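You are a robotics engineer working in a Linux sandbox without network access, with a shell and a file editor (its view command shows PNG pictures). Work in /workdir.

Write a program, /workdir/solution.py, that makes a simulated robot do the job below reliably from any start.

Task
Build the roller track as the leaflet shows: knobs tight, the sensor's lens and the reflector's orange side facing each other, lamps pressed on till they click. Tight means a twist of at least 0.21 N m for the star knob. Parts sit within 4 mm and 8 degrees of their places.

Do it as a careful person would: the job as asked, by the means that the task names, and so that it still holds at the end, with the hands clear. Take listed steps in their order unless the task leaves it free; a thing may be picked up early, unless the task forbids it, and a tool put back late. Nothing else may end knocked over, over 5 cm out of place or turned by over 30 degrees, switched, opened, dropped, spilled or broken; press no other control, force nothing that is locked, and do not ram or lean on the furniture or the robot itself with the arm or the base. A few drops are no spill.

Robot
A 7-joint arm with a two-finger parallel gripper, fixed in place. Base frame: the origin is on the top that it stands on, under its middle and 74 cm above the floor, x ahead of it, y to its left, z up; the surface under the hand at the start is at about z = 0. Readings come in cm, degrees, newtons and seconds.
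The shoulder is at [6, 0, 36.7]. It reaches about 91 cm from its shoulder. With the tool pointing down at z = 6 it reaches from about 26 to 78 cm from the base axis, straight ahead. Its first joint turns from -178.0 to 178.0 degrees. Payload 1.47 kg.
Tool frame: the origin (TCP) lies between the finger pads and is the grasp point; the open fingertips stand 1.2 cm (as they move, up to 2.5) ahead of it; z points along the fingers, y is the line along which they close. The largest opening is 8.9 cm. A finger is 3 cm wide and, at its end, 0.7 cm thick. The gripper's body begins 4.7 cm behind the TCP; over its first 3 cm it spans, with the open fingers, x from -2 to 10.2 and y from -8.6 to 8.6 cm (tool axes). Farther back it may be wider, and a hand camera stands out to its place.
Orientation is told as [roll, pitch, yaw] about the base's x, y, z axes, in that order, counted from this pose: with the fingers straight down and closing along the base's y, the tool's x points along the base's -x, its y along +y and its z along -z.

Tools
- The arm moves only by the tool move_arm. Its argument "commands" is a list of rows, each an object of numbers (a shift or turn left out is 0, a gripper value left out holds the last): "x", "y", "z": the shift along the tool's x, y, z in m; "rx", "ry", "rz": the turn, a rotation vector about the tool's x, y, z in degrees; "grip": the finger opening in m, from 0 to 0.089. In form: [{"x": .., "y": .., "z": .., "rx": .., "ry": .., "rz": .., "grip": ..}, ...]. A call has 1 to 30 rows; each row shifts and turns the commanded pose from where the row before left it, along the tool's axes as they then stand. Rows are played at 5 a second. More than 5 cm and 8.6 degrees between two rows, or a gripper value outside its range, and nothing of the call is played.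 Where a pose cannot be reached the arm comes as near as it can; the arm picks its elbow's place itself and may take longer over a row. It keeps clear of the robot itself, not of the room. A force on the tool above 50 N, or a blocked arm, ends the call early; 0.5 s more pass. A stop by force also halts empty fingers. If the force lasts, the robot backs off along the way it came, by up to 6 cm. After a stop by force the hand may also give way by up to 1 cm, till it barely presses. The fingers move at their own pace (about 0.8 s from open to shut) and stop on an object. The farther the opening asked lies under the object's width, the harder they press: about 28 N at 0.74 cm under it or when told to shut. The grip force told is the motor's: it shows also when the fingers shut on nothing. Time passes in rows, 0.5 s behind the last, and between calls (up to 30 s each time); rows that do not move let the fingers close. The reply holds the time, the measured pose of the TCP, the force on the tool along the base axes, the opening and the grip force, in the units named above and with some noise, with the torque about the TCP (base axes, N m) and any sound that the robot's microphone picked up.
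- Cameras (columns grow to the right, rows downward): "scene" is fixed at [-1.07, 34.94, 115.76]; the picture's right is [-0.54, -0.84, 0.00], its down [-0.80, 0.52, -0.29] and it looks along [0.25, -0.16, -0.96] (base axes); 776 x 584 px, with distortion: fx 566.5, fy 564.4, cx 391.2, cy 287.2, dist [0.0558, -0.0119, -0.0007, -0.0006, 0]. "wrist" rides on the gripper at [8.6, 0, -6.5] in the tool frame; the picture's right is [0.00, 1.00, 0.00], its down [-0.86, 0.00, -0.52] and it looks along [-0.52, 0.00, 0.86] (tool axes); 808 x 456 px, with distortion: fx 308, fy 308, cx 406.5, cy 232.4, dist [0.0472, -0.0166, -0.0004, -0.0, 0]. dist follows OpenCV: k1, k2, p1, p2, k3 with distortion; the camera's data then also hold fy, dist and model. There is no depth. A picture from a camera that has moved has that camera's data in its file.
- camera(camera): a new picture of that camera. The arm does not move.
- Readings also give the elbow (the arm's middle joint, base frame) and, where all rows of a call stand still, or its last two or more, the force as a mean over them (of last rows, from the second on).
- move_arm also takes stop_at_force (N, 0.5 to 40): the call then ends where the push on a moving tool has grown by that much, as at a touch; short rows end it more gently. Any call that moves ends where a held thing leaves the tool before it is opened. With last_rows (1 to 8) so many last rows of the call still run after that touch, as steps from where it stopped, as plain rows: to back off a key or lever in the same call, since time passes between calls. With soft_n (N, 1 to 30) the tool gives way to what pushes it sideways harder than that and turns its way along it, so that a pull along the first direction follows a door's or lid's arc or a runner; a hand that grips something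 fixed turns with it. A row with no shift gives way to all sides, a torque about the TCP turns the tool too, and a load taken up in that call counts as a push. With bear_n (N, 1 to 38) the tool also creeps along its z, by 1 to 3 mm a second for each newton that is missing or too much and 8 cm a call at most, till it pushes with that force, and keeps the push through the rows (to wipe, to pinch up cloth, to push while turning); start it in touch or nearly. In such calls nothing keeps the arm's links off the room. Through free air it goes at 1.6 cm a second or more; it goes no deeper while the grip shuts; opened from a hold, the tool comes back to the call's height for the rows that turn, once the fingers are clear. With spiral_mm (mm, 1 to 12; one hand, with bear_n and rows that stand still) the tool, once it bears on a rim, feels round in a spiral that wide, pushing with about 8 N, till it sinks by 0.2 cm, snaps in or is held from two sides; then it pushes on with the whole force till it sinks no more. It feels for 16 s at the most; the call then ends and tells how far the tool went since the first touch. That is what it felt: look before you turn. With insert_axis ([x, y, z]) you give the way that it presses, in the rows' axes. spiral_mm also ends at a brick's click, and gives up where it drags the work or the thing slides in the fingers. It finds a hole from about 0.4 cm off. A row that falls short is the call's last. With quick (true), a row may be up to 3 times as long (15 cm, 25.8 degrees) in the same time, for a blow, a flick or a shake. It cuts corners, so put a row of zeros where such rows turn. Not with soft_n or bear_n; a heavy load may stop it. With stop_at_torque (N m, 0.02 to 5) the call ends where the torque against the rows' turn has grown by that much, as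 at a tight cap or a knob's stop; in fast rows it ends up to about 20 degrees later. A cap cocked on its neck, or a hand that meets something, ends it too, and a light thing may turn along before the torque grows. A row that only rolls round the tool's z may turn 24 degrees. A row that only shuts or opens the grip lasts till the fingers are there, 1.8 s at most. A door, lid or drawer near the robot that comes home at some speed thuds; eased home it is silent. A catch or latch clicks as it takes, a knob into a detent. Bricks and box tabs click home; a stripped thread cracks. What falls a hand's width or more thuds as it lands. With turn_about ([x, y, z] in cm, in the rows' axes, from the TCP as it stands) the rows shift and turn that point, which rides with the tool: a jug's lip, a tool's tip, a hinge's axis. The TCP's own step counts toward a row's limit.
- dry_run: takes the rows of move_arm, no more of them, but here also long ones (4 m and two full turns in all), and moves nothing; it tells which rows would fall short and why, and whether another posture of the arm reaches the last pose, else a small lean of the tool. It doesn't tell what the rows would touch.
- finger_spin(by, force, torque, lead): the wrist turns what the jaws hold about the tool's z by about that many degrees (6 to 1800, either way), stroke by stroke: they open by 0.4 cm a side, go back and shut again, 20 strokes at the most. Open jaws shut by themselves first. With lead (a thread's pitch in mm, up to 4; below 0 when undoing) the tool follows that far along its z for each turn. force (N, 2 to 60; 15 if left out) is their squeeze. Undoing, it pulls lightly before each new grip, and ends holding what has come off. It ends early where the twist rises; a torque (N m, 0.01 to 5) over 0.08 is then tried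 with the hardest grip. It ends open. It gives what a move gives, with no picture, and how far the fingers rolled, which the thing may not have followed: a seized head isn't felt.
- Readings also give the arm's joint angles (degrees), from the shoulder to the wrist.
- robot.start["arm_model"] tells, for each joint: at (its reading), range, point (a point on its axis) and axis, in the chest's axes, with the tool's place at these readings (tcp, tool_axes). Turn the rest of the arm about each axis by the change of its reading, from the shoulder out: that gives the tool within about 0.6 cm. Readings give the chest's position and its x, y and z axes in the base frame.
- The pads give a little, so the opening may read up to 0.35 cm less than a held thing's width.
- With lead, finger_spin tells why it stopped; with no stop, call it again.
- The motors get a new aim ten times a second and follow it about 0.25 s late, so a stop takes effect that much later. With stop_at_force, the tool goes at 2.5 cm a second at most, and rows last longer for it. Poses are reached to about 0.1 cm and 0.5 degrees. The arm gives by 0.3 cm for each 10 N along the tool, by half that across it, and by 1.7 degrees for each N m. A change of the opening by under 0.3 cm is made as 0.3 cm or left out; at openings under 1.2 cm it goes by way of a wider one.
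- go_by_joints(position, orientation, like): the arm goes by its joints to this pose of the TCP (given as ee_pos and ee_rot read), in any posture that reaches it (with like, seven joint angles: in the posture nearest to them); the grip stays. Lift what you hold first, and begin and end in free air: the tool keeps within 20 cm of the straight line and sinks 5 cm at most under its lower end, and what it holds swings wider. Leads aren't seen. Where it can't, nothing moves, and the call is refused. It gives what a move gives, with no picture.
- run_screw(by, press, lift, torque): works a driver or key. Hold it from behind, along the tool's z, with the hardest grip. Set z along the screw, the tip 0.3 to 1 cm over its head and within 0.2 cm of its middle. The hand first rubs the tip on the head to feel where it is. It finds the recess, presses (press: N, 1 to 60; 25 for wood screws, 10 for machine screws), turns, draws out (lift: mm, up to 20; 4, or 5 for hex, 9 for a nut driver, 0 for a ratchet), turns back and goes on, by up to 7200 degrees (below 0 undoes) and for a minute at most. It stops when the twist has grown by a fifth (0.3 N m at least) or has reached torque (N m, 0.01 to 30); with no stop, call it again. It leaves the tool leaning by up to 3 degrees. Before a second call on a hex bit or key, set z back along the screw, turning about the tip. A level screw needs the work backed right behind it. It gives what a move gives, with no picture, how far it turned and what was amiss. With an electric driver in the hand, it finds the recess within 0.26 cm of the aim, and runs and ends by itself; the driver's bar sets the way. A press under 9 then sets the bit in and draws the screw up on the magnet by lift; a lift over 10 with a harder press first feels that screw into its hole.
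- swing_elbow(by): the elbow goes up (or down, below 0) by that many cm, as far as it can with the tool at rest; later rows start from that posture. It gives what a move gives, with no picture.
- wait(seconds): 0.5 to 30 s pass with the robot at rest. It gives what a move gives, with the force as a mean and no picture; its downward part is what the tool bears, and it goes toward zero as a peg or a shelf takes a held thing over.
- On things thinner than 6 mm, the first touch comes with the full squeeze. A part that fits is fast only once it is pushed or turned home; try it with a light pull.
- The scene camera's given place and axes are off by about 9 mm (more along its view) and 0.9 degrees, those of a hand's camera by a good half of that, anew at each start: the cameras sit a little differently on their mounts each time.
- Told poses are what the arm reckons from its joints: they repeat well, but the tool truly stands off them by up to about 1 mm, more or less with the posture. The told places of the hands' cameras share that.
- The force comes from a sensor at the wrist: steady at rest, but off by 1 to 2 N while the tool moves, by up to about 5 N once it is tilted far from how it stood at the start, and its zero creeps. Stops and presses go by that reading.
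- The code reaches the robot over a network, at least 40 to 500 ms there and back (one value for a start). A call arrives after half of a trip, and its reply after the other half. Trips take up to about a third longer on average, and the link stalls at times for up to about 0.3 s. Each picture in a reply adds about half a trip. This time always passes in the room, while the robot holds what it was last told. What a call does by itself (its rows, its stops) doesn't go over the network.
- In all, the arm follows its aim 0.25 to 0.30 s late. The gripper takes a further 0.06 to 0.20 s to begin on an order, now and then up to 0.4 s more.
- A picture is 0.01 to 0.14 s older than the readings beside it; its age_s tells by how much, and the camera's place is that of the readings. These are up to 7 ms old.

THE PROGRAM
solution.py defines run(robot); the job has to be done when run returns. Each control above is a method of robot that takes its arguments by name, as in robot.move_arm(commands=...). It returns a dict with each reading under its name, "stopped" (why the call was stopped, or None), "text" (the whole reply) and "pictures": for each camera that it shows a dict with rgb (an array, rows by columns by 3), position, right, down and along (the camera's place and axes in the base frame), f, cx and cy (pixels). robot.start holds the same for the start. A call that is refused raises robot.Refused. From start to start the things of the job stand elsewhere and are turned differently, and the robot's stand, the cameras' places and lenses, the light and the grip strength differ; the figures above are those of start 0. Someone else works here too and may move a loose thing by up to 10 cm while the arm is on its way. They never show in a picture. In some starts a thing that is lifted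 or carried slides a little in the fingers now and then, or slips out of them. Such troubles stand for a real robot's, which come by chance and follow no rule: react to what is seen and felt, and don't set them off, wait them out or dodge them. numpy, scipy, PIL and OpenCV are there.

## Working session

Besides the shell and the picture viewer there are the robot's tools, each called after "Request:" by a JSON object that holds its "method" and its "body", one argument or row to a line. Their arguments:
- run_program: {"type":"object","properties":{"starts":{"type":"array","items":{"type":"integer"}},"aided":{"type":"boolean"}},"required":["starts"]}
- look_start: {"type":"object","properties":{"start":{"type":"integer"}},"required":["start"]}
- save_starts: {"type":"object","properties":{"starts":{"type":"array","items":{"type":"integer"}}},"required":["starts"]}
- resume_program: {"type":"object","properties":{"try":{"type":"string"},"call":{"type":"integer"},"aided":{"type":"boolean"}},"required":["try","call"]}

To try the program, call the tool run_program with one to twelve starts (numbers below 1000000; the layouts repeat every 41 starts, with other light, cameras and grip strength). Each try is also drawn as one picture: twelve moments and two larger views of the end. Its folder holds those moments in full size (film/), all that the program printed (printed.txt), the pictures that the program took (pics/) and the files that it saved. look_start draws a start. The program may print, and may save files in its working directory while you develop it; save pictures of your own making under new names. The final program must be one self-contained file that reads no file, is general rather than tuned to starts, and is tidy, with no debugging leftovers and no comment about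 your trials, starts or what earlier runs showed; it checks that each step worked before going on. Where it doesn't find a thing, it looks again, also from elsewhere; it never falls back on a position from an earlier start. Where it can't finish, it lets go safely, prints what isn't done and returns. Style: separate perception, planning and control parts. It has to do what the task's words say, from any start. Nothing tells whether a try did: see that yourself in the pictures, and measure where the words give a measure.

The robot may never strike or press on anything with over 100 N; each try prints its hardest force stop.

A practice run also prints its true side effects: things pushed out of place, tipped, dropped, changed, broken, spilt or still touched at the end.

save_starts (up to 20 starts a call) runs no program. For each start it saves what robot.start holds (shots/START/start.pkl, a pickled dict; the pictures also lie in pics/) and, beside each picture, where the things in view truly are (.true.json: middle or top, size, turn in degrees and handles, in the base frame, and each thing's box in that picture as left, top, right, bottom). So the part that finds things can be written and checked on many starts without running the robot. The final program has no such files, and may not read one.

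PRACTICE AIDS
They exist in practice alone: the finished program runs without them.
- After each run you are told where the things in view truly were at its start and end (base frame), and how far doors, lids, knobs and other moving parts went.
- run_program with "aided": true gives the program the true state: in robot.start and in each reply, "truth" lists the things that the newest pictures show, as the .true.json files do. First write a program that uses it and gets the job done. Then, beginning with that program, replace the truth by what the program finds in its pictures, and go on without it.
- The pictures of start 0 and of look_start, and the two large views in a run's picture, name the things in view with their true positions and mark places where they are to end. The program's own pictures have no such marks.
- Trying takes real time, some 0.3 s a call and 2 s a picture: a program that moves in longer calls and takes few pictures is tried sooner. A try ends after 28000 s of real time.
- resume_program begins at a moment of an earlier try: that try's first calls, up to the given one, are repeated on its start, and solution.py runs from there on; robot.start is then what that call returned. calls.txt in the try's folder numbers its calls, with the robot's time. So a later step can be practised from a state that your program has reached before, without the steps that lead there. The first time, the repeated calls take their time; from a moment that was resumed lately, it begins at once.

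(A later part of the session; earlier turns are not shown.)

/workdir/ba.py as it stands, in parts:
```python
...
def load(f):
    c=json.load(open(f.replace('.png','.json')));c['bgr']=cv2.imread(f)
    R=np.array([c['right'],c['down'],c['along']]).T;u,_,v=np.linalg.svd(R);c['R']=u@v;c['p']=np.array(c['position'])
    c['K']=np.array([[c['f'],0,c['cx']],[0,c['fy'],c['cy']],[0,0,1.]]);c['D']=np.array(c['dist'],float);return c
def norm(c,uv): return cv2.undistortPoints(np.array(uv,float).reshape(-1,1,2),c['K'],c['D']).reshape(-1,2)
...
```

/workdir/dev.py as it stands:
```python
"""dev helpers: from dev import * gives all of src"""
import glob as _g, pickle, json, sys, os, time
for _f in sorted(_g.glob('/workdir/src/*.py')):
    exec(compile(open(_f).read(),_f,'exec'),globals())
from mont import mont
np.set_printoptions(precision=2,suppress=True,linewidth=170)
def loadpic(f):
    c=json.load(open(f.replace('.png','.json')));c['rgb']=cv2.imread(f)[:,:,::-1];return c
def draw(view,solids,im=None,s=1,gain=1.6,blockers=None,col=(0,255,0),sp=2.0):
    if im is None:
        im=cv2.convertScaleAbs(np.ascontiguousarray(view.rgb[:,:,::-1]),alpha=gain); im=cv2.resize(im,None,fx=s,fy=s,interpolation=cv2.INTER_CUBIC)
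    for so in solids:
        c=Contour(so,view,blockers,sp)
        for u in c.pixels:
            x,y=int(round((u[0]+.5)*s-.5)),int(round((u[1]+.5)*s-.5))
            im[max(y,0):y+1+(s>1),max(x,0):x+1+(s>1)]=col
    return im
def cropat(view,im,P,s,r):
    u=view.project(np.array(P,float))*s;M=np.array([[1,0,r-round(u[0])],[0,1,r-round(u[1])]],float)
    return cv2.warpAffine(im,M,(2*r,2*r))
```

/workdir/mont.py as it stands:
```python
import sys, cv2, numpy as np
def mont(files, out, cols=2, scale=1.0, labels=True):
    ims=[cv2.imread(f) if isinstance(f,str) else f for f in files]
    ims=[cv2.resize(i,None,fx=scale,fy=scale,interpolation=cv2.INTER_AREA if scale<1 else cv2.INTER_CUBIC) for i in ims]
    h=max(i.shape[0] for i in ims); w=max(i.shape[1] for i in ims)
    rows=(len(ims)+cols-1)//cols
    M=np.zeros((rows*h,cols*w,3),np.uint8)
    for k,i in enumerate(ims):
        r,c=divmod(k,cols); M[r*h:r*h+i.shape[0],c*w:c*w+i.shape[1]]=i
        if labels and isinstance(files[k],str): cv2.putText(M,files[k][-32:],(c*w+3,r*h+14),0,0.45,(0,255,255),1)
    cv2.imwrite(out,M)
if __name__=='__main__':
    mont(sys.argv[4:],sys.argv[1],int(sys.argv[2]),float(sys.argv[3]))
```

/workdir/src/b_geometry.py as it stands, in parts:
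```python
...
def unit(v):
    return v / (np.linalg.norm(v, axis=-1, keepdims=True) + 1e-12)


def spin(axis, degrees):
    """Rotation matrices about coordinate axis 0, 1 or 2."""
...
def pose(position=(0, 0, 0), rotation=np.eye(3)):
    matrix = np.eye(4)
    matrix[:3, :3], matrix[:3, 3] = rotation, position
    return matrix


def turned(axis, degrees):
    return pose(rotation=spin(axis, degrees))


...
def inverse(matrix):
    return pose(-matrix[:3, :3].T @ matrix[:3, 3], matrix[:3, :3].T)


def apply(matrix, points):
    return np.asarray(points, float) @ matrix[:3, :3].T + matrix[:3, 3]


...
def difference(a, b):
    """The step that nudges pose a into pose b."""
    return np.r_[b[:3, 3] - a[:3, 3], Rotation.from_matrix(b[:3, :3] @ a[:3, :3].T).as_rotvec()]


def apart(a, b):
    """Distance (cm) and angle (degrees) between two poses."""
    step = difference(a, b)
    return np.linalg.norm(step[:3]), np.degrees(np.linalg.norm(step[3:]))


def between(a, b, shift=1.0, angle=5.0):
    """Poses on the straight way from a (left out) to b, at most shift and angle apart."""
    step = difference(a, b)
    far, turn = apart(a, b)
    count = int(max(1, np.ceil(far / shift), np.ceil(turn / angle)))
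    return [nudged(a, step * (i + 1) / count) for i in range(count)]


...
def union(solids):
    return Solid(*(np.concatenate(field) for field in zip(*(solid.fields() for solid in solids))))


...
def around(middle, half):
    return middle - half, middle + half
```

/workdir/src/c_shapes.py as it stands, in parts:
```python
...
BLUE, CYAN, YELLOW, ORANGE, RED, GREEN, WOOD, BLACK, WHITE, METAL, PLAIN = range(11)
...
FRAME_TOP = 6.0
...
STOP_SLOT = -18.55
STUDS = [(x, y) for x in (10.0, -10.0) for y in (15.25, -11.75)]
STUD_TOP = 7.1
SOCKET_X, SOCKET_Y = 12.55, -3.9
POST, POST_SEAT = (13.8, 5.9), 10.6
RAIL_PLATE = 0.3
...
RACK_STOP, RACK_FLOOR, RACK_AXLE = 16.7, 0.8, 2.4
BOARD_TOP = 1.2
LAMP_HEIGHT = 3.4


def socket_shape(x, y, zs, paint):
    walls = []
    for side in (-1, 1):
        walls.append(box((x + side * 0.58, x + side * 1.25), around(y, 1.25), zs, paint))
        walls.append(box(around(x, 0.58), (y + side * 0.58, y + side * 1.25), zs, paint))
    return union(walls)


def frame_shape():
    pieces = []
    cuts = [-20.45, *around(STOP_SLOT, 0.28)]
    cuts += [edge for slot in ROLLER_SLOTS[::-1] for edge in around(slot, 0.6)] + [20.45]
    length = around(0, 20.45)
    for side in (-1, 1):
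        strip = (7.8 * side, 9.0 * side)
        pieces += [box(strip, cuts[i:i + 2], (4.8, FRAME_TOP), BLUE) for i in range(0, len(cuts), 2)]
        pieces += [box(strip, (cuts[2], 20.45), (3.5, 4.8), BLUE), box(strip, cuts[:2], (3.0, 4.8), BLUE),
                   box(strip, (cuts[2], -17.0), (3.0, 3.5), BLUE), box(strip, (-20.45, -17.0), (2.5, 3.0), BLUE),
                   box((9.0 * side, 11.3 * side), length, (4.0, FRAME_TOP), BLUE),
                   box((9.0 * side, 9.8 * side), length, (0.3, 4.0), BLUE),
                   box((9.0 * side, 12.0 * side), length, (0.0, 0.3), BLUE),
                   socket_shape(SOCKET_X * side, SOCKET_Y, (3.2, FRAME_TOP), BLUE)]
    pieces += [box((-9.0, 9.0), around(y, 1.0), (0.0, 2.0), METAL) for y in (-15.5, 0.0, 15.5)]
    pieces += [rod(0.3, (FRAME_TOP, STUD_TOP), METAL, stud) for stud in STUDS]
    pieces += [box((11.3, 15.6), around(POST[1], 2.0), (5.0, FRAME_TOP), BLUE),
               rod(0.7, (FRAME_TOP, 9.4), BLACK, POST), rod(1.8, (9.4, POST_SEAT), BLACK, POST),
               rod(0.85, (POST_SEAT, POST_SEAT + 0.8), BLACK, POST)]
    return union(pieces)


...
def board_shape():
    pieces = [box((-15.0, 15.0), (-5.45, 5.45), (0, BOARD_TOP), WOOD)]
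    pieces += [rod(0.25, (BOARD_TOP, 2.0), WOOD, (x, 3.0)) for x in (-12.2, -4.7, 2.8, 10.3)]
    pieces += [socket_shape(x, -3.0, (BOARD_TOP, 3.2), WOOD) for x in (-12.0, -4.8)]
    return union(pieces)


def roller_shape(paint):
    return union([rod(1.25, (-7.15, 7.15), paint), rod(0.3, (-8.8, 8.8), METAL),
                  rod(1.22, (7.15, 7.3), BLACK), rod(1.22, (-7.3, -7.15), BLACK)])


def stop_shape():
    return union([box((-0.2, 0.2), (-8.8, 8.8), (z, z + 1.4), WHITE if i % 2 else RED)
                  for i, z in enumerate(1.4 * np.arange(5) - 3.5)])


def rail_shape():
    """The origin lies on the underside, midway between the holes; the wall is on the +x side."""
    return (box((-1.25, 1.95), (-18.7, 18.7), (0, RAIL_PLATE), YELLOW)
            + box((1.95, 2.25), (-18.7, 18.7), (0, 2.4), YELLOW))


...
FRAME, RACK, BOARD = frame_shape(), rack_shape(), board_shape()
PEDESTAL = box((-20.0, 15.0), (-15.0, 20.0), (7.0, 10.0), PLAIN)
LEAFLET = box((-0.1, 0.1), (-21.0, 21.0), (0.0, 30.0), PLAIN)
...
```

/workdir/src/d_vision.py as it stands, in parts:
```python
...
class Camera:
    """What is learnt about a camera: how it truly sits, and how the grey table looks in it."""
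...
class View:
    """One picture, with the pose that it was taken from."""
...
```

View /workdir/v/a.png

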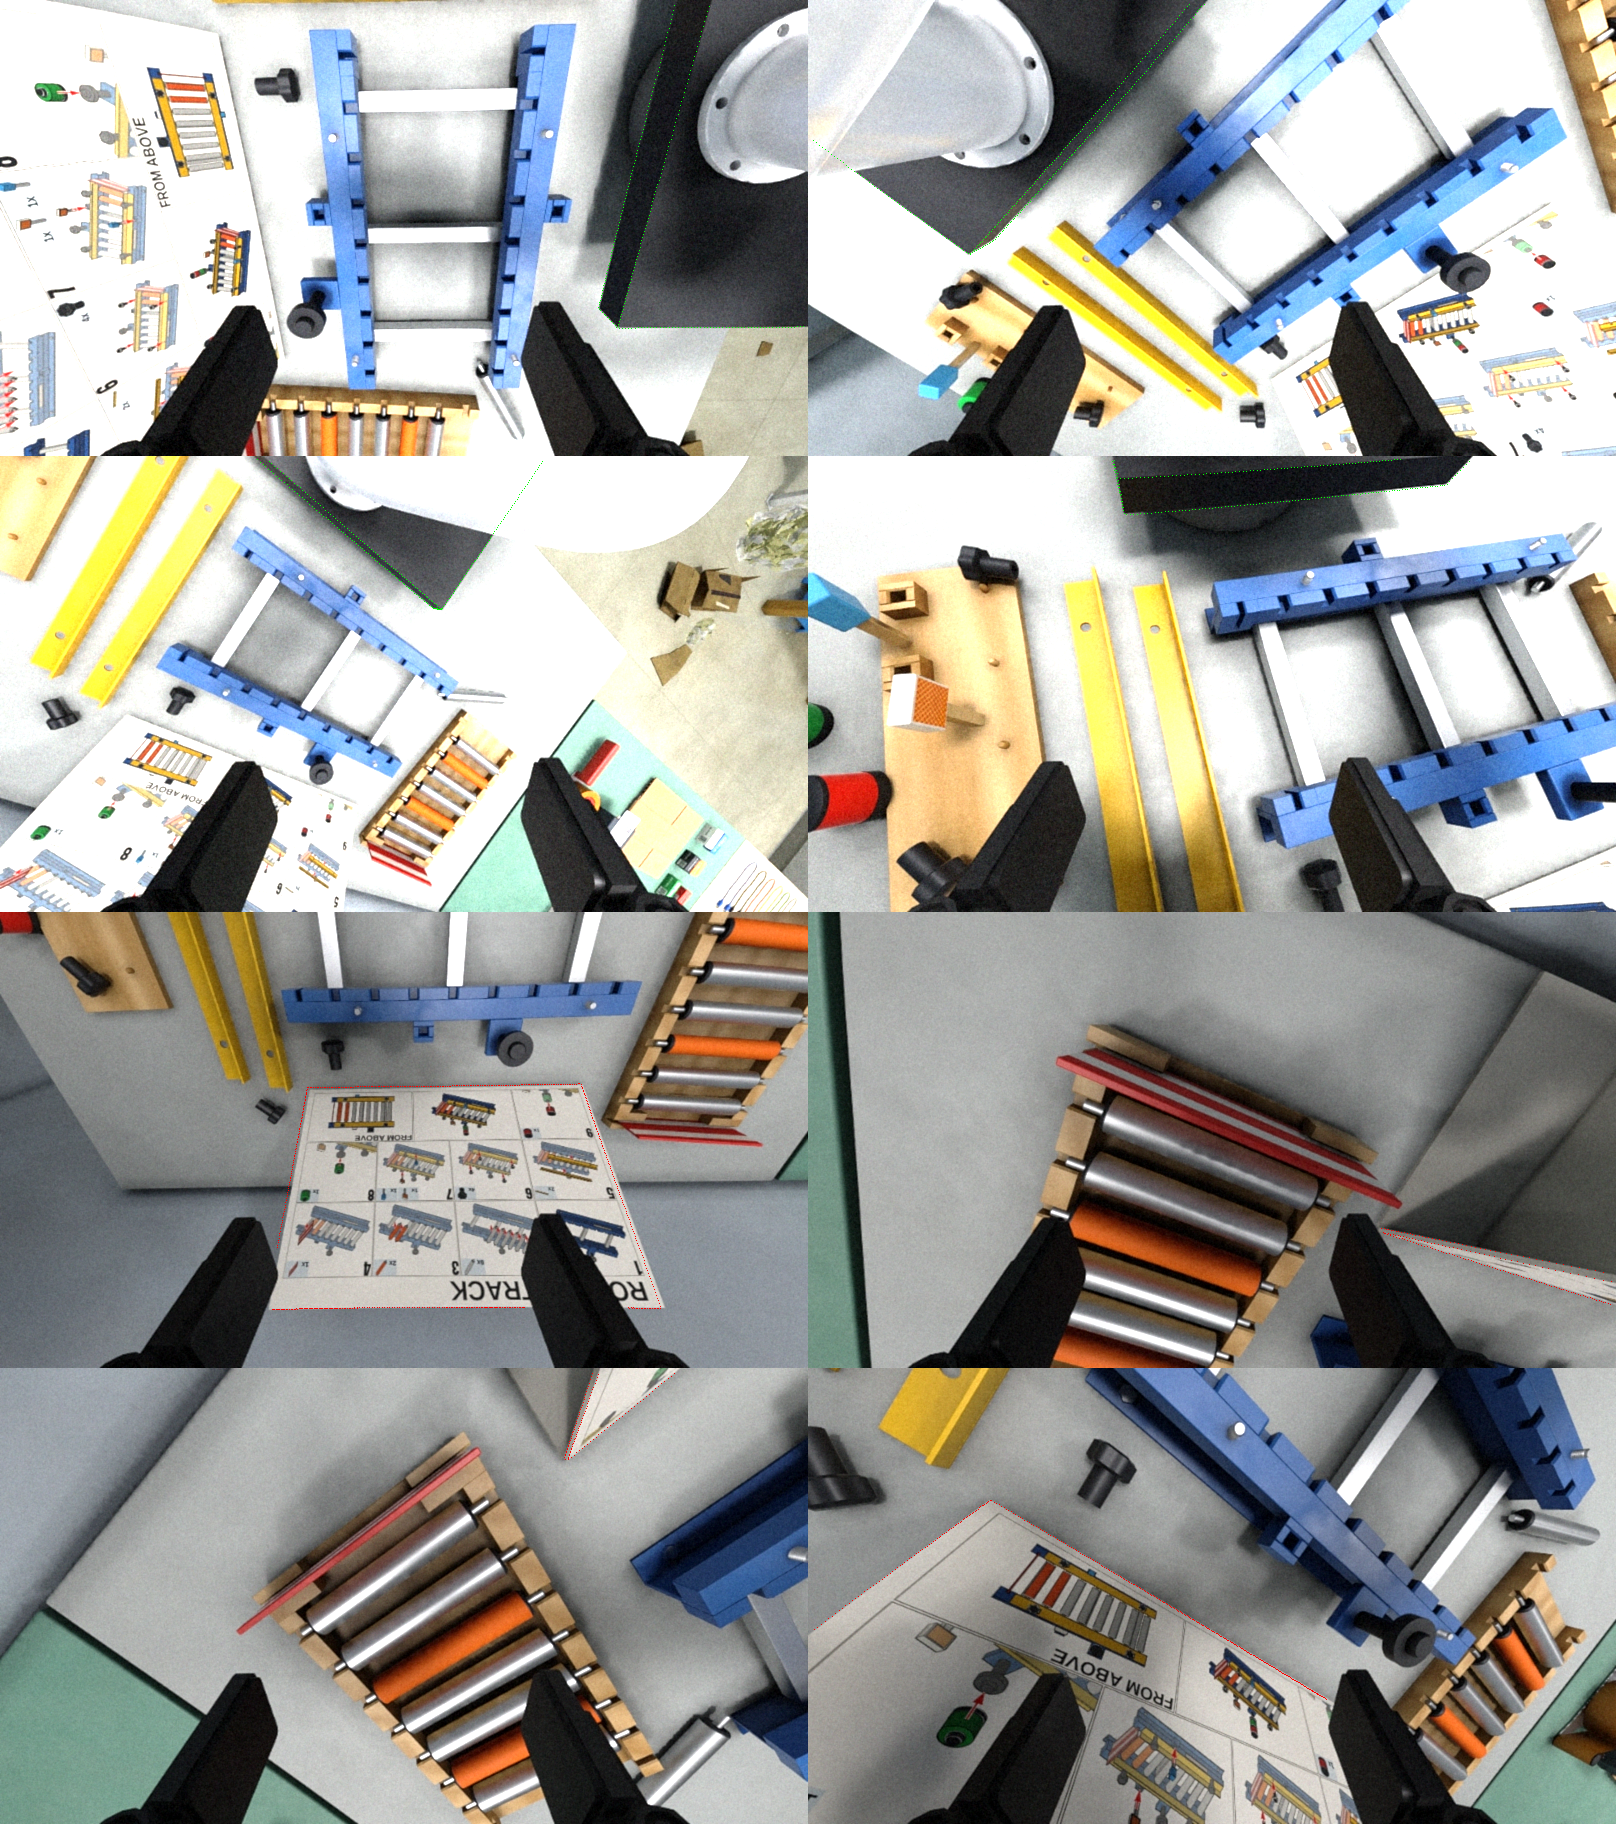

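```bash
cd /workdir; python3 - <<'E'
import pickle,numpy as np,kin
np.set_printoptions(precision=2,suppress=True,linewidth=170)
for s in range(0,30):
    d=pickle.load(open(f'shots/{s}/start.pkl','rb'))
    if s==0: print(d.keys());print(d['arm_model']);print(d['text'][:1500])
    q=np.array(d['joint angles']);p=kin.fk(q)[0]
    sc=d['pictures']['scene']
    print(s,d['ee_pos'],d['ee_rot'],q,d['chest position'],np.round(p-d['ee_pos'],2),np.array(sc['position']))
E
```

```text
dict_keys(['stopped', 'text', 't', 'ee_pos', 'ee_rot', 'wrist_force', 'moment', 'width', 'gripper_force', 'joint angles', 'elbow', 'chest position', 'chest axes', 'pictures', 'arm_model'])
{'at': [92.61, -41.89, -60.53, 118.0, -35.67, 86.39, -137.93], 'range': [[-175.0, 175.0], [-116.0, 118.0], [-175.0, 175.0], [-3.0, 181.0], [-175.0, 175.0], [-95.0, 178.0], [-175.0, 175.0]], 'point': [[6.0, 0.0, 0.0], [6.0, 0.0, 0.0], [6.89, -19.54, 21.81], [11.37, -17.42, 23.54], [39.99, 2.48, 27.79], [39.99, 2.48, 27.79], [45.65, 7.61, 18.12]], 'axis': [[0.0, 0.0, 1.0], [-0.999, -0.0455, 0.0], [0.0304, -0.667, 0.7444], [-0.5209, 0.6251, 0.5814], [0.739, 0.6711, -0.0594], [-0.6723, 0.7402, -0.0009], [0.0032, 0.0017, -1.0]], 'slides': [False, False, False, False, False, False, False], 'tcp': [45.7, 7.63, 3.14], 'tool_axes': [[-1.0, -0.003, -0.0033], [-0.0031, 1.0, 0.0017], [0.0032, 0.0017, -1.0]]}
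t: 0.0
ee_pos: [45.69, 7.65, 39.84]
ee_rot: [0.1, -0.2, 0.2]
wrist_force: [0.0, 0.0, 0.0]
moment: [0.0, 0.0, 0.0]
width: 8.88
gripper_force: 0.0
joint angles: [92.6, -41.9, -60.5, 118.0, -35.7, 86.4, -137.9]
elbow: [11.42, -17.38, 60.21]
chest position: [-0.01, 0.01, 36.7]
chest axes: [[1.0, 0.0004, 0.0], [-0.0004, 1.0, 0.0], [0.0, 0.0, 1.0]]
0 [45.69, 7.65, 39.84] [0.1, -0.2, 0.2] [  92.6  -41.9  -60.5  118.   -35.7   86.4 -137.9] [-0.01, 0.01, 36.7] [ 0.01 -0.02  0.01] [ -1.07  34.94 115.76]
1 [37.66, 18.54, 37.79] [0.0, -0.1, 0.0] [  63.2  -24.8  -27.8  129.7  -11.8   72.8 -138.8] [0.0, -0.01, 36.73] [ 0.   -0.01 -0.05] [ 3.26 72.19 98.08]
2 [18.28, 35.48, 36.57] [0.0, 0.0, 0.0] [  63.2  -19.6    6.8  130.1    2.5   69.5 -111.3] [0.01, -0.01, 36.7] [-0.04 -0.   -0.02] [  2.53 -13.01 123.61]
3 [42.14, 22.95, 33.65] [0.1, 0.0, 0.0] [  39.3   -8.3   -6.6  124.3   -1.    63.8 -146.8] [-0.01, 0.01, 36.69] [ 0.03 -0.    0.06] [ -1.43 -14.34 119.76]
4 [35.63, 18.07, 38.68] [0.1, 0.0, -0.1] [  59.4  -28.2  -22.9  131.5  -10.9   75.1 -138.1] [-0.0, -0.01, 36.7] [-0.02  0.   -0.04] [-20.    11.69 154.65]
5 [46.24, -1.96, 33.04] [0.0, 0.1, 0.1] [  85.1   60.5 -113.6  125.    52.9   90.3  133.7] [0.01, 0.02, 36.71] [-0.    0.02 -0.  ] [ -4.61 -55.91  94.24]
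6 [24.59, 35.4, 38.44] [0.0, 0.0, 0.2] [  53.5  -15.3    7.8  123.1    2.2   72.  -119.8] [-0.0, -0.01, 36.7] [0.02 0.02 0.05] [  1.74  26.91 126.28]
7 [45.35, 28.2, 33.1] [0.0, 0.0, 0.0] [  27.3    2.7    8.5  113.1   -0.4   64.2 -144.1] [0.0, -0.01, 36.7] [0.   0.04 0.04] [ 5.85 71.59 96.34]
8 [44.17, 13.87, 31.1] [0.0, 0.0, 0.0] [  94.7  -31.3  -66.1  129.8  -31.    67.3 -134.8] [-0.0, -0.01, 36.71] [ 0.02 -0.04  0.  ] [ -1.2   79.66 100.59]
9 [32.73, 40.6, 39.31] [0.0, 0.0, 0.0] [  51.1    1.3    5.6  104.5   -0.1   74.2 -123.3] [0.02, -0.01, 36.7] [-0.02 -0.02  0.02] [-11.89 -14.16 155.09]
10 [20.66, 41.96, 35.28] [0.0, 0.0, 0.0] [  64.7   -5.7    5.8  119.     0.6   66.7 -109.7] [0.01, 0.01, 36.71] [ 0.01 -0.02 -0.04] [  2.56  -1.44 127.07]
11 [43.93, 17.82, 35.4] [0.1, -0.1, 0.0] [  68.4  -14.1  -39.8  123.7   -9.7   67.4 -146.8] [0.02, -0.0, 36.7] [ 0.04 -0.03 -0.  ] [-1.79 84.17 77.63]
12 [43.42, 20.6, 39.73] [0.0, 0.0, 0.0] [  55.1  -11.2  -24.   116.2   -4.7   74.  -147.2] [0.01, -0.0, 36.69] [ 0.   -0.03  0.03] [-22.45 112.61 107.89]
13 [45.83, -1.02, 33.18] [0.0, 0.0, 0.0] [  81.7  -47.1  -65.9  127.3  -42.7   80.  -145.8] [-0.01, -0.0, 36.7] [-0.05 -0.03 -0.03] [ -5.04  64.07 106.94]
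14 [39.09, 2.54, 37.39] [0.1, 0.0, 0.0] [  71.4  -49.8  -48.2  133.5  -34.8   85.7 -141.5] [0.02, -0.01, 36.69] [-0.02  0.01 -0.01] [ -9.79 -28.07 154.04]
15 [43.03, 11.03, 33.97] [0.4, 0.2, -0.3] [  91.5  -41.2  -61.1  129.3  -35.8   76.5 -132.5] [0.01, -0.01, 36.71] [-0.01 -0.03 -0.02] [  2.33  44.37 117.58]
16 [43.35, 31.15, 32.69] [0.0, 0.0, 0.0] [  33.     3.3    7.   113.1   -0.4   63.6 -139.9] [0.01, -0.0, 36.71] [-0.01  0.04  0.01] [  5.71 -82.43  74.21]
17 [46.9, 13.44, 30.98] [0.0, 0.0, 0.1] [ 103.   -32.5  -74.6  124.9  -33.8   68.6 -135.2] [-0.01, 0.01, 36.7] [-0.   -0.06 -0.03] [-12.41  33.14 120.49]
18 [47.65, 9.18, 35.43] [0.0, 0.0, 0.0] [  94.4  -33.6  -68.3  120.5  -32.1   75.7 -141.2] [-0.0, -0.0, 36.7] [ 0.03 -0.06 -0.  ] [ -3.65   3.25 124.87]
19 [27.58, 40.3, 35.83] [0.0, 0.0, 0.0] [  56.1   -3.5    5.6  115.7    0.4   67.8 -118.5] [-0.01, -0.03, 36.7] [-0.03 -0.01 -0.02] [-4.5  87.12 74.9 ]
20 [40.37, 9.27, 33.35] [0.0, 0.0, 0.0] [  73.3  -36.2  -49.1  136.3  -28.    71.6 -140. ] [-0.01, 0.02, 36.7] [-0.02 -0.01 -0.  ] [-18.75  19.61 148.28]
21 [47.19, -1.24, 33.23] [0.0, 0.0, 0.0] [  84.2  -45.6  -68.6  124.6  -42.5   79.5 -146.9] [-0.01, 0.01, 36.71] [ 0.02 -0.09  0.01] [ -2.89  19.57 118.65]
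22 [43.89, 24.23, 30.15] [0.0, 0.0, 0.1] [  26.8   -2.2    5.7  123.8    0.2   58.4 -147.6] [-0.0, -0.01, 36.7] [ 0.01 -0.05 -0.  ] [-23.29  55.74  98.71]
23 [43.16, 26.19, 34.56] [0.0, 0.0, 0.0] [  28.9   -3.5    6.2  117.8    0.4   65.7 -145.2] [-0.01, 0.0, 36.68] [-0.03  0.04 -0.02] [-16.08 -20.99 155.31]
24 [48.28, -22.33, 37.33] [0.0, 0.0, 0.0] [-27.6   0.2  -0.3 109.1   0.   70.8 152.1] [0.0, -0.0, 36.69] [-0.04 -0.04 -0.05] [ -8.87  27.09 116.37]
25 [28.42, 33.53, 38.72] [0.0, 0.0, 0.0] [  50.   -14.5    5.6  122.1    1.5   72.4 -125.1] [-0.01, 0.0, 36.7] [-0.02  0.03 -0.04] [-14.56  78.61  91.37]
26 [44.31, 13.46, 32.91] [0.0, 0.0, 0.0] [  95.4  -34.2  -65.   127.5  -32.4   71.6 -133.8] [0.01, -0.02, 36.7] [ 0.01 -0.03  0.01] [-44.77 122.84 151.49]
27 [35.94, 31.91, 30.66] [0.0, 0.0, 0.1] [  41.3   -4.8    5.4  125.8    0.5   59.  -133.7] [-0.01, 0.0, 36.69] [-0.02 -0.03 -0.02] [-14.03  -8.69 150.05]
28 [46.33, 23.85, 30.35] [0.0, -0.1, 0.0] [  23.     1.1    7.7  119.6   -0.2   59.2 -149.2] [-0.01, 0.01, 36.69] [-0.01  0.04  0.06] [-11.19  76.79 129.41]
29 [41.46, 20.57, 35.38] [0.1, 0.0, 0.1] [  60.8  -14.2  -28.1  125.6   -7.2   67.1 -143.9] [-0.01, -0.01, 36.7] [-0.03  0.02 -0.03] [ -6.71  38.48 117.41]
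```

```bash
cd /workdir; python3 - <<'E'
import re
s=open('src/c_shapes.py').read()
s=s.replace("for y in (15.25, -11.75)]","for y in (15.2, -11.8)]")
s=s.replace("SOCKET_X, SOCKET_Y = 12.55, -3.9","SOCKET_X, SOCKET_Y = 12.55, -4.0")
s=s.replace("POST, POST_SEAT = (13.8, 5.9), 10.6","POST, POST_SEAT = (13.7, 6.0), 11.0")
s=s.replace("(3.2, FRAME_TOP), BLUE)]","(3.5, FRAME_TOP), BLUE)]")
s=s.replace("around(y, 1.0), (0.0, 2.0), METAL) for y in (-15.5, 0.0, 15.5)]","around(y, 0.97), (0.0, 2.15), METAL) for y in (-15.0, 0.0, 15.0)]")
s=s.replace("""rod(0.7, (FRAME_TOP, 9.4), BLACK, POST), rod(1.8, (9.4, POST_SEAT), BLACK, POST),
               rod(0.85, (POST_SEAT, POST_SEAT + 0.8), BLACK, POST)]""","""rod(0.75, (FRAME_TOP, 10.0), BLACK, POST), rod(1.86, (10.0, POST_SEAT), BLACK, POST),
               rod(0.9, (POST_SEAT, POST_SEAT + 0.65), BLACK, POST)]""")
s=s.replace("""    pieces += [rod(0.25, (BOARD_TOP, 2.0), WOOD, (x, 3.0)) for x in (-12.2, -4.7, 2.8, 10.3)]
    pieces += [socket_shape(x, -3.0, (BOARD_TOP, 3.2), WOOD) for x in (-12.0, -4.8)]""","""    pieces += [rod(0.27, (BOARD_TOP, 2.1), WOOD, peg) for peg in PEGS]
    pieces += [socket_shape(x, y, (BOARD_TOP, 2.8), WOOD) for x, y in HOLDERS]""")
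s=s.replace("BOARD_TOP = 1.2\n","BOARD_TOP = 1.2\nPEGS = [(-12.0 + 7.5 * i, 3.0) for i in range(4)]\nHOLDERS = [(-11.5, -3.0), (-4.5, -3.0)]\n")
s=s.replace("(-5.45, 5.45)","(-5.5, 5.5)")
i=s.index("PEDESTAL =");
s=s[:i]+'''PEDESTAL = box((-22.0, 13.9), (-13.1, 21.3), (6.7, 10.1), BLACK) + rod(15.0, (0.0, 6.7), BLACK)
LEAFLET = box((0.0, 0.3), (-21.0, 21.0), (0.0, 30.2), WHITE).at(pose((0, 0, 0.3), spin(1, 30)))

SHAPES = {
    'steel roller': roller_shape(METAL),
    'brake roller': roller_shape(ORANGE),
    'end stop': stop_shape(),
    'guide rail': rail_shape(),
    'star knob': rod(0.81, (0, 2.58), BLACK) + rod(1.48, (2.58, 3.87), BLACK),
    'sensor': union([box(around(0, 0.48), around(0, 0.48), (0, 4.85), METAL),
                     box(around(0, 1.06), around(0, 0.96), (4.85, 8.0), CYAN),
                     rod(0.6, (1.06, 1.2), RED).at(pose((0, 0, 6.4), spin(1, 90)))]),
    'reflector': union([box(around(0, 0.48), around(0, 0.48), (0, 4.85), METAL),
                        box(around(0, 0.57), around(0, 1.58), (4.85, 8.0), WHITE),
                        box((0.57, 0.61), around(0, 1.4), (5.02, 7.82), ORANGE)]),
    'green lamp': union([rod(1.86, (0, 0.8), BLACK), rod(1.83, (0.8, LAMP_HEIGHT), GREEN),
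                         rod(0.9, (LAMP_HEIGHT, LAMP_HEIGHT + 0.65), BLACK)]),
    'red lamp': union([rod(1.86, (0, 0.8), BLACK), rod(1.85, (0.8, LAMP_HEIGHT), RED),
                       rod(1.86, (LAMP_HEIGHT, LAMP_HEIGHT + 0.15), BLACK)]),
}
'''
s=s.replace("""    return (box((-1.25, 1.95), (-18.7, 18.7), (0, RAIL_PLATE), YELLOW)
            + box((1.95, 2.25), (-18.7, 18.7), (0, 2.4), YELLOW))""","""    return (box((-1.25, 1.95), (-18.7, 18.7), (0, RAIL_PLATE), YELLOW)
            + box((1.95, 2.25), (-18.7, 18.7), (0, 2.37), YELLOW))""")
open('src/c_shapes.py','w').write(s)
E
cat > src/f_kinematics.py <<'E'


# ======================================================================================
# Planning: the arm's postures
# ======================================================================================

SHOULDER = np.array([6.0, 0.0, 36.7])
UPPER_ARM, FOREARM, HAND = np.array([[5.25, 0, 29.3], [-7.75, 0, 34.25], [-7.6, 0, 24.68]])
JOINT_RANGE = np.array([[-175, 175], [-116, 118], [-175, 175], [-3, 181], [-175, 175], [-95, 178], [-175, 175]])
FLANGE = np.diag([-1.0, -1.0, 1.0])
DOWN = np.diag([-1.0, 1.0, -1.0])


def limbs(joints):
    """Elbow, wrist, TCP, and the axes of the forearm and of the tool, for joint angles."""
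    q = np.moveaxis(joints, -1, 0)
    upper = spin(2, q[0]) @ spin(1, q[1]) @ spin(2, q[2])
    fore = upper @ spin(1, q[3])
    hand = fore @ spin(2, q[4]) @ spin(1, q[5])
    elbow = SHOULDER + upper @ UPPER_ARM
    wrist = elbow + fore @ FOREARM
    return elbow, wrist, wrist + hand @ HAND, fore, hand @ spin(2, q[6]) @ FLANGE


def tool_at(joints):
    _, _, tcp, _, axes = limbs(joints)
    return pose(tcp, axes)


def postures(tool):
    """All joint angles that reach a pose, in steps of the last joint."""
    last = np.arange(-174.0, 175.0, 2.0)
    hand = tool[:3, :3] @ FLANGE @ spin(2, -last)
    span = tool[:3, 3] - hand @ HAND - SHOULDER
    line = unit(span)
    upper_length, fore_length = np.linalg.norm(UPPER_ARM), np.linalg.norm(FOREARM)
    cosine = ((span ** 2).sum(1) - upper_length ** 2 - fore_length ** 2) / (2 * upper_length * fore_length)
    bend = np.degrees(np.arccos(np.clip(cosine, -1, 1)) + np.arctan2(*UPPER_ARM[::2]) - np.arctan2(*FOREARM[::2]))
    flat = UPPER_ARM + spin(1, bend) @ FOREARM
    lean = np.degrees(np.arctan2(flat[:, 0], flat[:, 2]))
    along = (line * hand[:, :, 1]).sum(1)
    across = hand[:, :, 1] - along[:, None] * line
    share = -along / (np.tan(np.radians(bend - lean)) * np.linalg.norm(across, axis=1) + 1e-9)
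    valid = (np.abs(cosine) < 0.985) & (np.abs(share) <= 1)
    last, hand, line, bend, lean, across, share = (a[valid] for a in (last, hand, line, bend, lean, unit(across), share))
    found = []
    for side in (1, -1):
        out = share[:, None] * across + side * np.sqrt(1 - share ** 2)[:, None] * np.cross(line, across)
        upper = np.stack([out, np.cross(line, out), line], 2) @ spin(1, -lean)
        wrist = np.swapaxes(upper @ spin(1, bend), 1, 2) @ hand
        for flip in (1, -1):
            angles = np.degrees([np.arctan2(flip * upper[:, 1, 2], flip * upper[:, 0, 2]),
                                 flip * np.arccos(np.clip(upper[:, 2, 2], -1, 1)),
                                 np.arctan2(flip * upper[:, 2, 1], -flip * upper[:, 2, 0]),
                                 np.arctan2(-wrist[:, 0, 1], wrist[:, 1, 1]),
                                 np.arctan2(-wrist[:, 2, 0], wrist[:, 2, 2])])
            found.append(np.c_[angles[:3].T, bend, angles[3:].T, last])
    found = np.concatenate(found)
    return found[((found > JOINT_RANGE[:, 0] + 3) & (found < JOINT_RANGE[:, 1] - 3)).all(1)]


def strain(joints):
    """How awkward postures are: elbow swung aside, limbs twisted, joints near their limits."""
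    elbow, wrist = limbs(joints)[:2]
    line = unit(wrist - SHOULDER)
    aside = unit(np.cross(Z, line))
    swing = np.degrees(np.arctan2(((elbow - SHOULDER) * aside).sum(-1),
                                  ((elbow - SHOULDER) * np.cross(line, aside)).sum(-1)))
    room = np.minimum(joints - JOINT_RANGE[:, 0], JOINT_RANGE[:, 1] - joints)
    return ((swing / 25) ** 2 + (np.clip(25 - room, 0, None) ** 2).sum(-1) / 200
            + (joints[..., 2] / 90) ** 2 + (joints[..., 4] / 110) ** 2)


def posture(tool, near=None):
    """The easiest posture for a pose (close to near, if given) and its strain; None if there is none."""
    options = postures(tool)
    if not len(options):
        return None, np.inf
    effort = strain(options)
    best = np.argmin(effort + (0 if near is None else ((options - near) ** 2).sum(1) / 90 ** 2))
    return options[best], effort[best]


def pointing(yaw, tilt=0.0, roll=0.0):
    """Tool axes with the camera on the side of yaw; tilt swings the fingers toward that side."""
    return spin(2, yaw + 180) @ spin(1, tilt) @ spin(0, roll) @ DOWN
E
cat > src/k_arm.py <<'E'


# ======================================================================================
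# Control: the arm, its fingers and its camera
# ======================================================================================

WIDE = 8.9


class Setback(Exception):
    """A step did not go as planned; the job looks again and goes on from what it sees."""


class Arm:
    def __init__(self, robot):
        self.robot = robot
        self.camera = Camera()
        self.take(robot.start)
        self.seat = inverse(self.tool) @ View(robot.start['pictures']['wrist'], self.camera).told

    def take(self, reply):
        self.reply = reply
        self.tool = pose(reply['ee_pos'], Rotation.from_euler('xyz', reply['ee_rot'], degrees=True).as_matrix() @ DOWN)
        self.joints = np.array(reply['joint angles'], float)
        self.force = np.array(reply['wrist_force'], float)
        self.opening = reply['width']
        self.stopped = reply['stopped']

    def rows(self, poses):
        rows = []
        for before, after in zip([self.tool] + poses, poses):
            step = inverse(before) @ after
            values = np.r_[step[:3, 3] / 100, Rotation.from_matrix(step[:3, :3]).as_rotvec(degrees=True)]
            rows.append(dict(zip(('x', 'y', 'z', 'rx', 'ry', 'rz'), values.tolist())))
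        return rows

    def follow(self, path, pace=4.5, **options):
        """Moves straight from pose to pose, pace cm a row at most; tells whether it arrived."""
        poses = []
        for before, after in zip([self.tool] + path, path):
            poses += between(before, after, pace, 8.0)
        for first in range(0, len(poses), 30):
            batch = poses[first:first + 30]
            far, turn = apart(self.tool, batch[0])
            if far > 4.95 or turn > 8.5:
                return False
            self.take(self.robot.move_arm(commands=self.rows(batch), **options))
            if self.stopped:
                return False
        far, turn = apart(self.tool, path[-1])
        return far < 0.5 and turn < 2.5

    def jump(self, tool, joints):
        """Goes by the joints to a pose; tells whether it arrived."""
        angles = Rotation.from_matrix(tool[:3, :3] @ DOWN).as_euler('xyz', degrees=True)
        try:
            self.take(self.robot.go_by_joints(position=tool[:3, 3].tolist(), orientation=angles.tolist(),
                                              like=joints.tolist()))
        except self.robot.Refused:
            return False
        return not self.stopped and apart(self.tool, tool)[0] < 1.0

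    def grip(self, opening):
        self.take(self.robot.move_arm(commands=[{'grip': float(np.clip(opening, 0, WIDE)) / 100}]))

    def look(self):
        view = View(self.robot.camera(camera='wrist')['pictures']['wrist'], self.camera, opening=self.opening)
        view.tool = view.told @ inverse(self.seat)
        return view

    def aiming(self, target, distance, axes):
        """The tool's pose with these axes whose camera has target straight ahead."""
        return pose(target - axes @ (self.seat[:3, 3] + self.seat[:3, 2] * distance), axes)
E
cat > solution.py <<'E'
import sys
sys.path.insert(0,'/workdir')
from dev import *
def run(robot):
    t0=time.time()
    arm=Arm(robot); out=[]
    def snap(tag):
        r=robot.camera(camera='wrist')['pictures']['wrist']
        r={k:v for k,v in r.items()}
        ok,enc=cv2.imencode('.png',r['rgb']); r['rgb']=enc
        out.append(dict(tag=tag,pic=r,tool=arm.tool,joints=arm.joints,opening=arm.opening))
    up=arm.tool.copy(); up[2,3]=max(up[2,3],40); arm.follow([up])
    for k,a in enumerate((75,45,15,-15,-45,-75,-105)):
        r=42
        T=arm.aiming(apply(turned(2,a),(r+ (3 if k%2 else -3),0,0))+(6,0,0),50,pointing(a,31+(0 if k%2 else 6)))
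        q,e=posture(T)
        ok=arm.jump(T,q) if k==0 else arm.follow([T])
        print(a,ok,q,e,arm.joints,difference(T,arm.tool)*[1,1,1,57,57,57],arm.reply['t'],round(time.time()-t0))
        snap('survey')
    pickle.dump(dict(views=out,seat=arm.seat),open('survey.pkl','wb'))
E
python3 -c "
from dev import *
import kin
T=pose((40,10,5),pointing(20,30,10));print(T);q,e=posture(T);print(q,e,tool_at(q)-T)
t=time.time()
for i in range(100): posture(T)
print((time.time()-t)/100)"
```

```text
[[ 0.81  0.26  0.52 40.  ]
 [ 0.3  -0.96  0.01 10.  ]
 [ 0.5   0.15 -0.85  5.  ]
 [ 0.    0.    0.    1.  ]]
[ 26.55  37.07   2.33 163.67  19.89 -51.06  -6.  ] 0.3330235311365071 [[ 0. -0. -0. -0.]
 [-0. -0.  0.  0.]
 [ 0. -0. -0. -0.]
 [ 0.  0.  0.  0.]]
0.0007869696617126465
```

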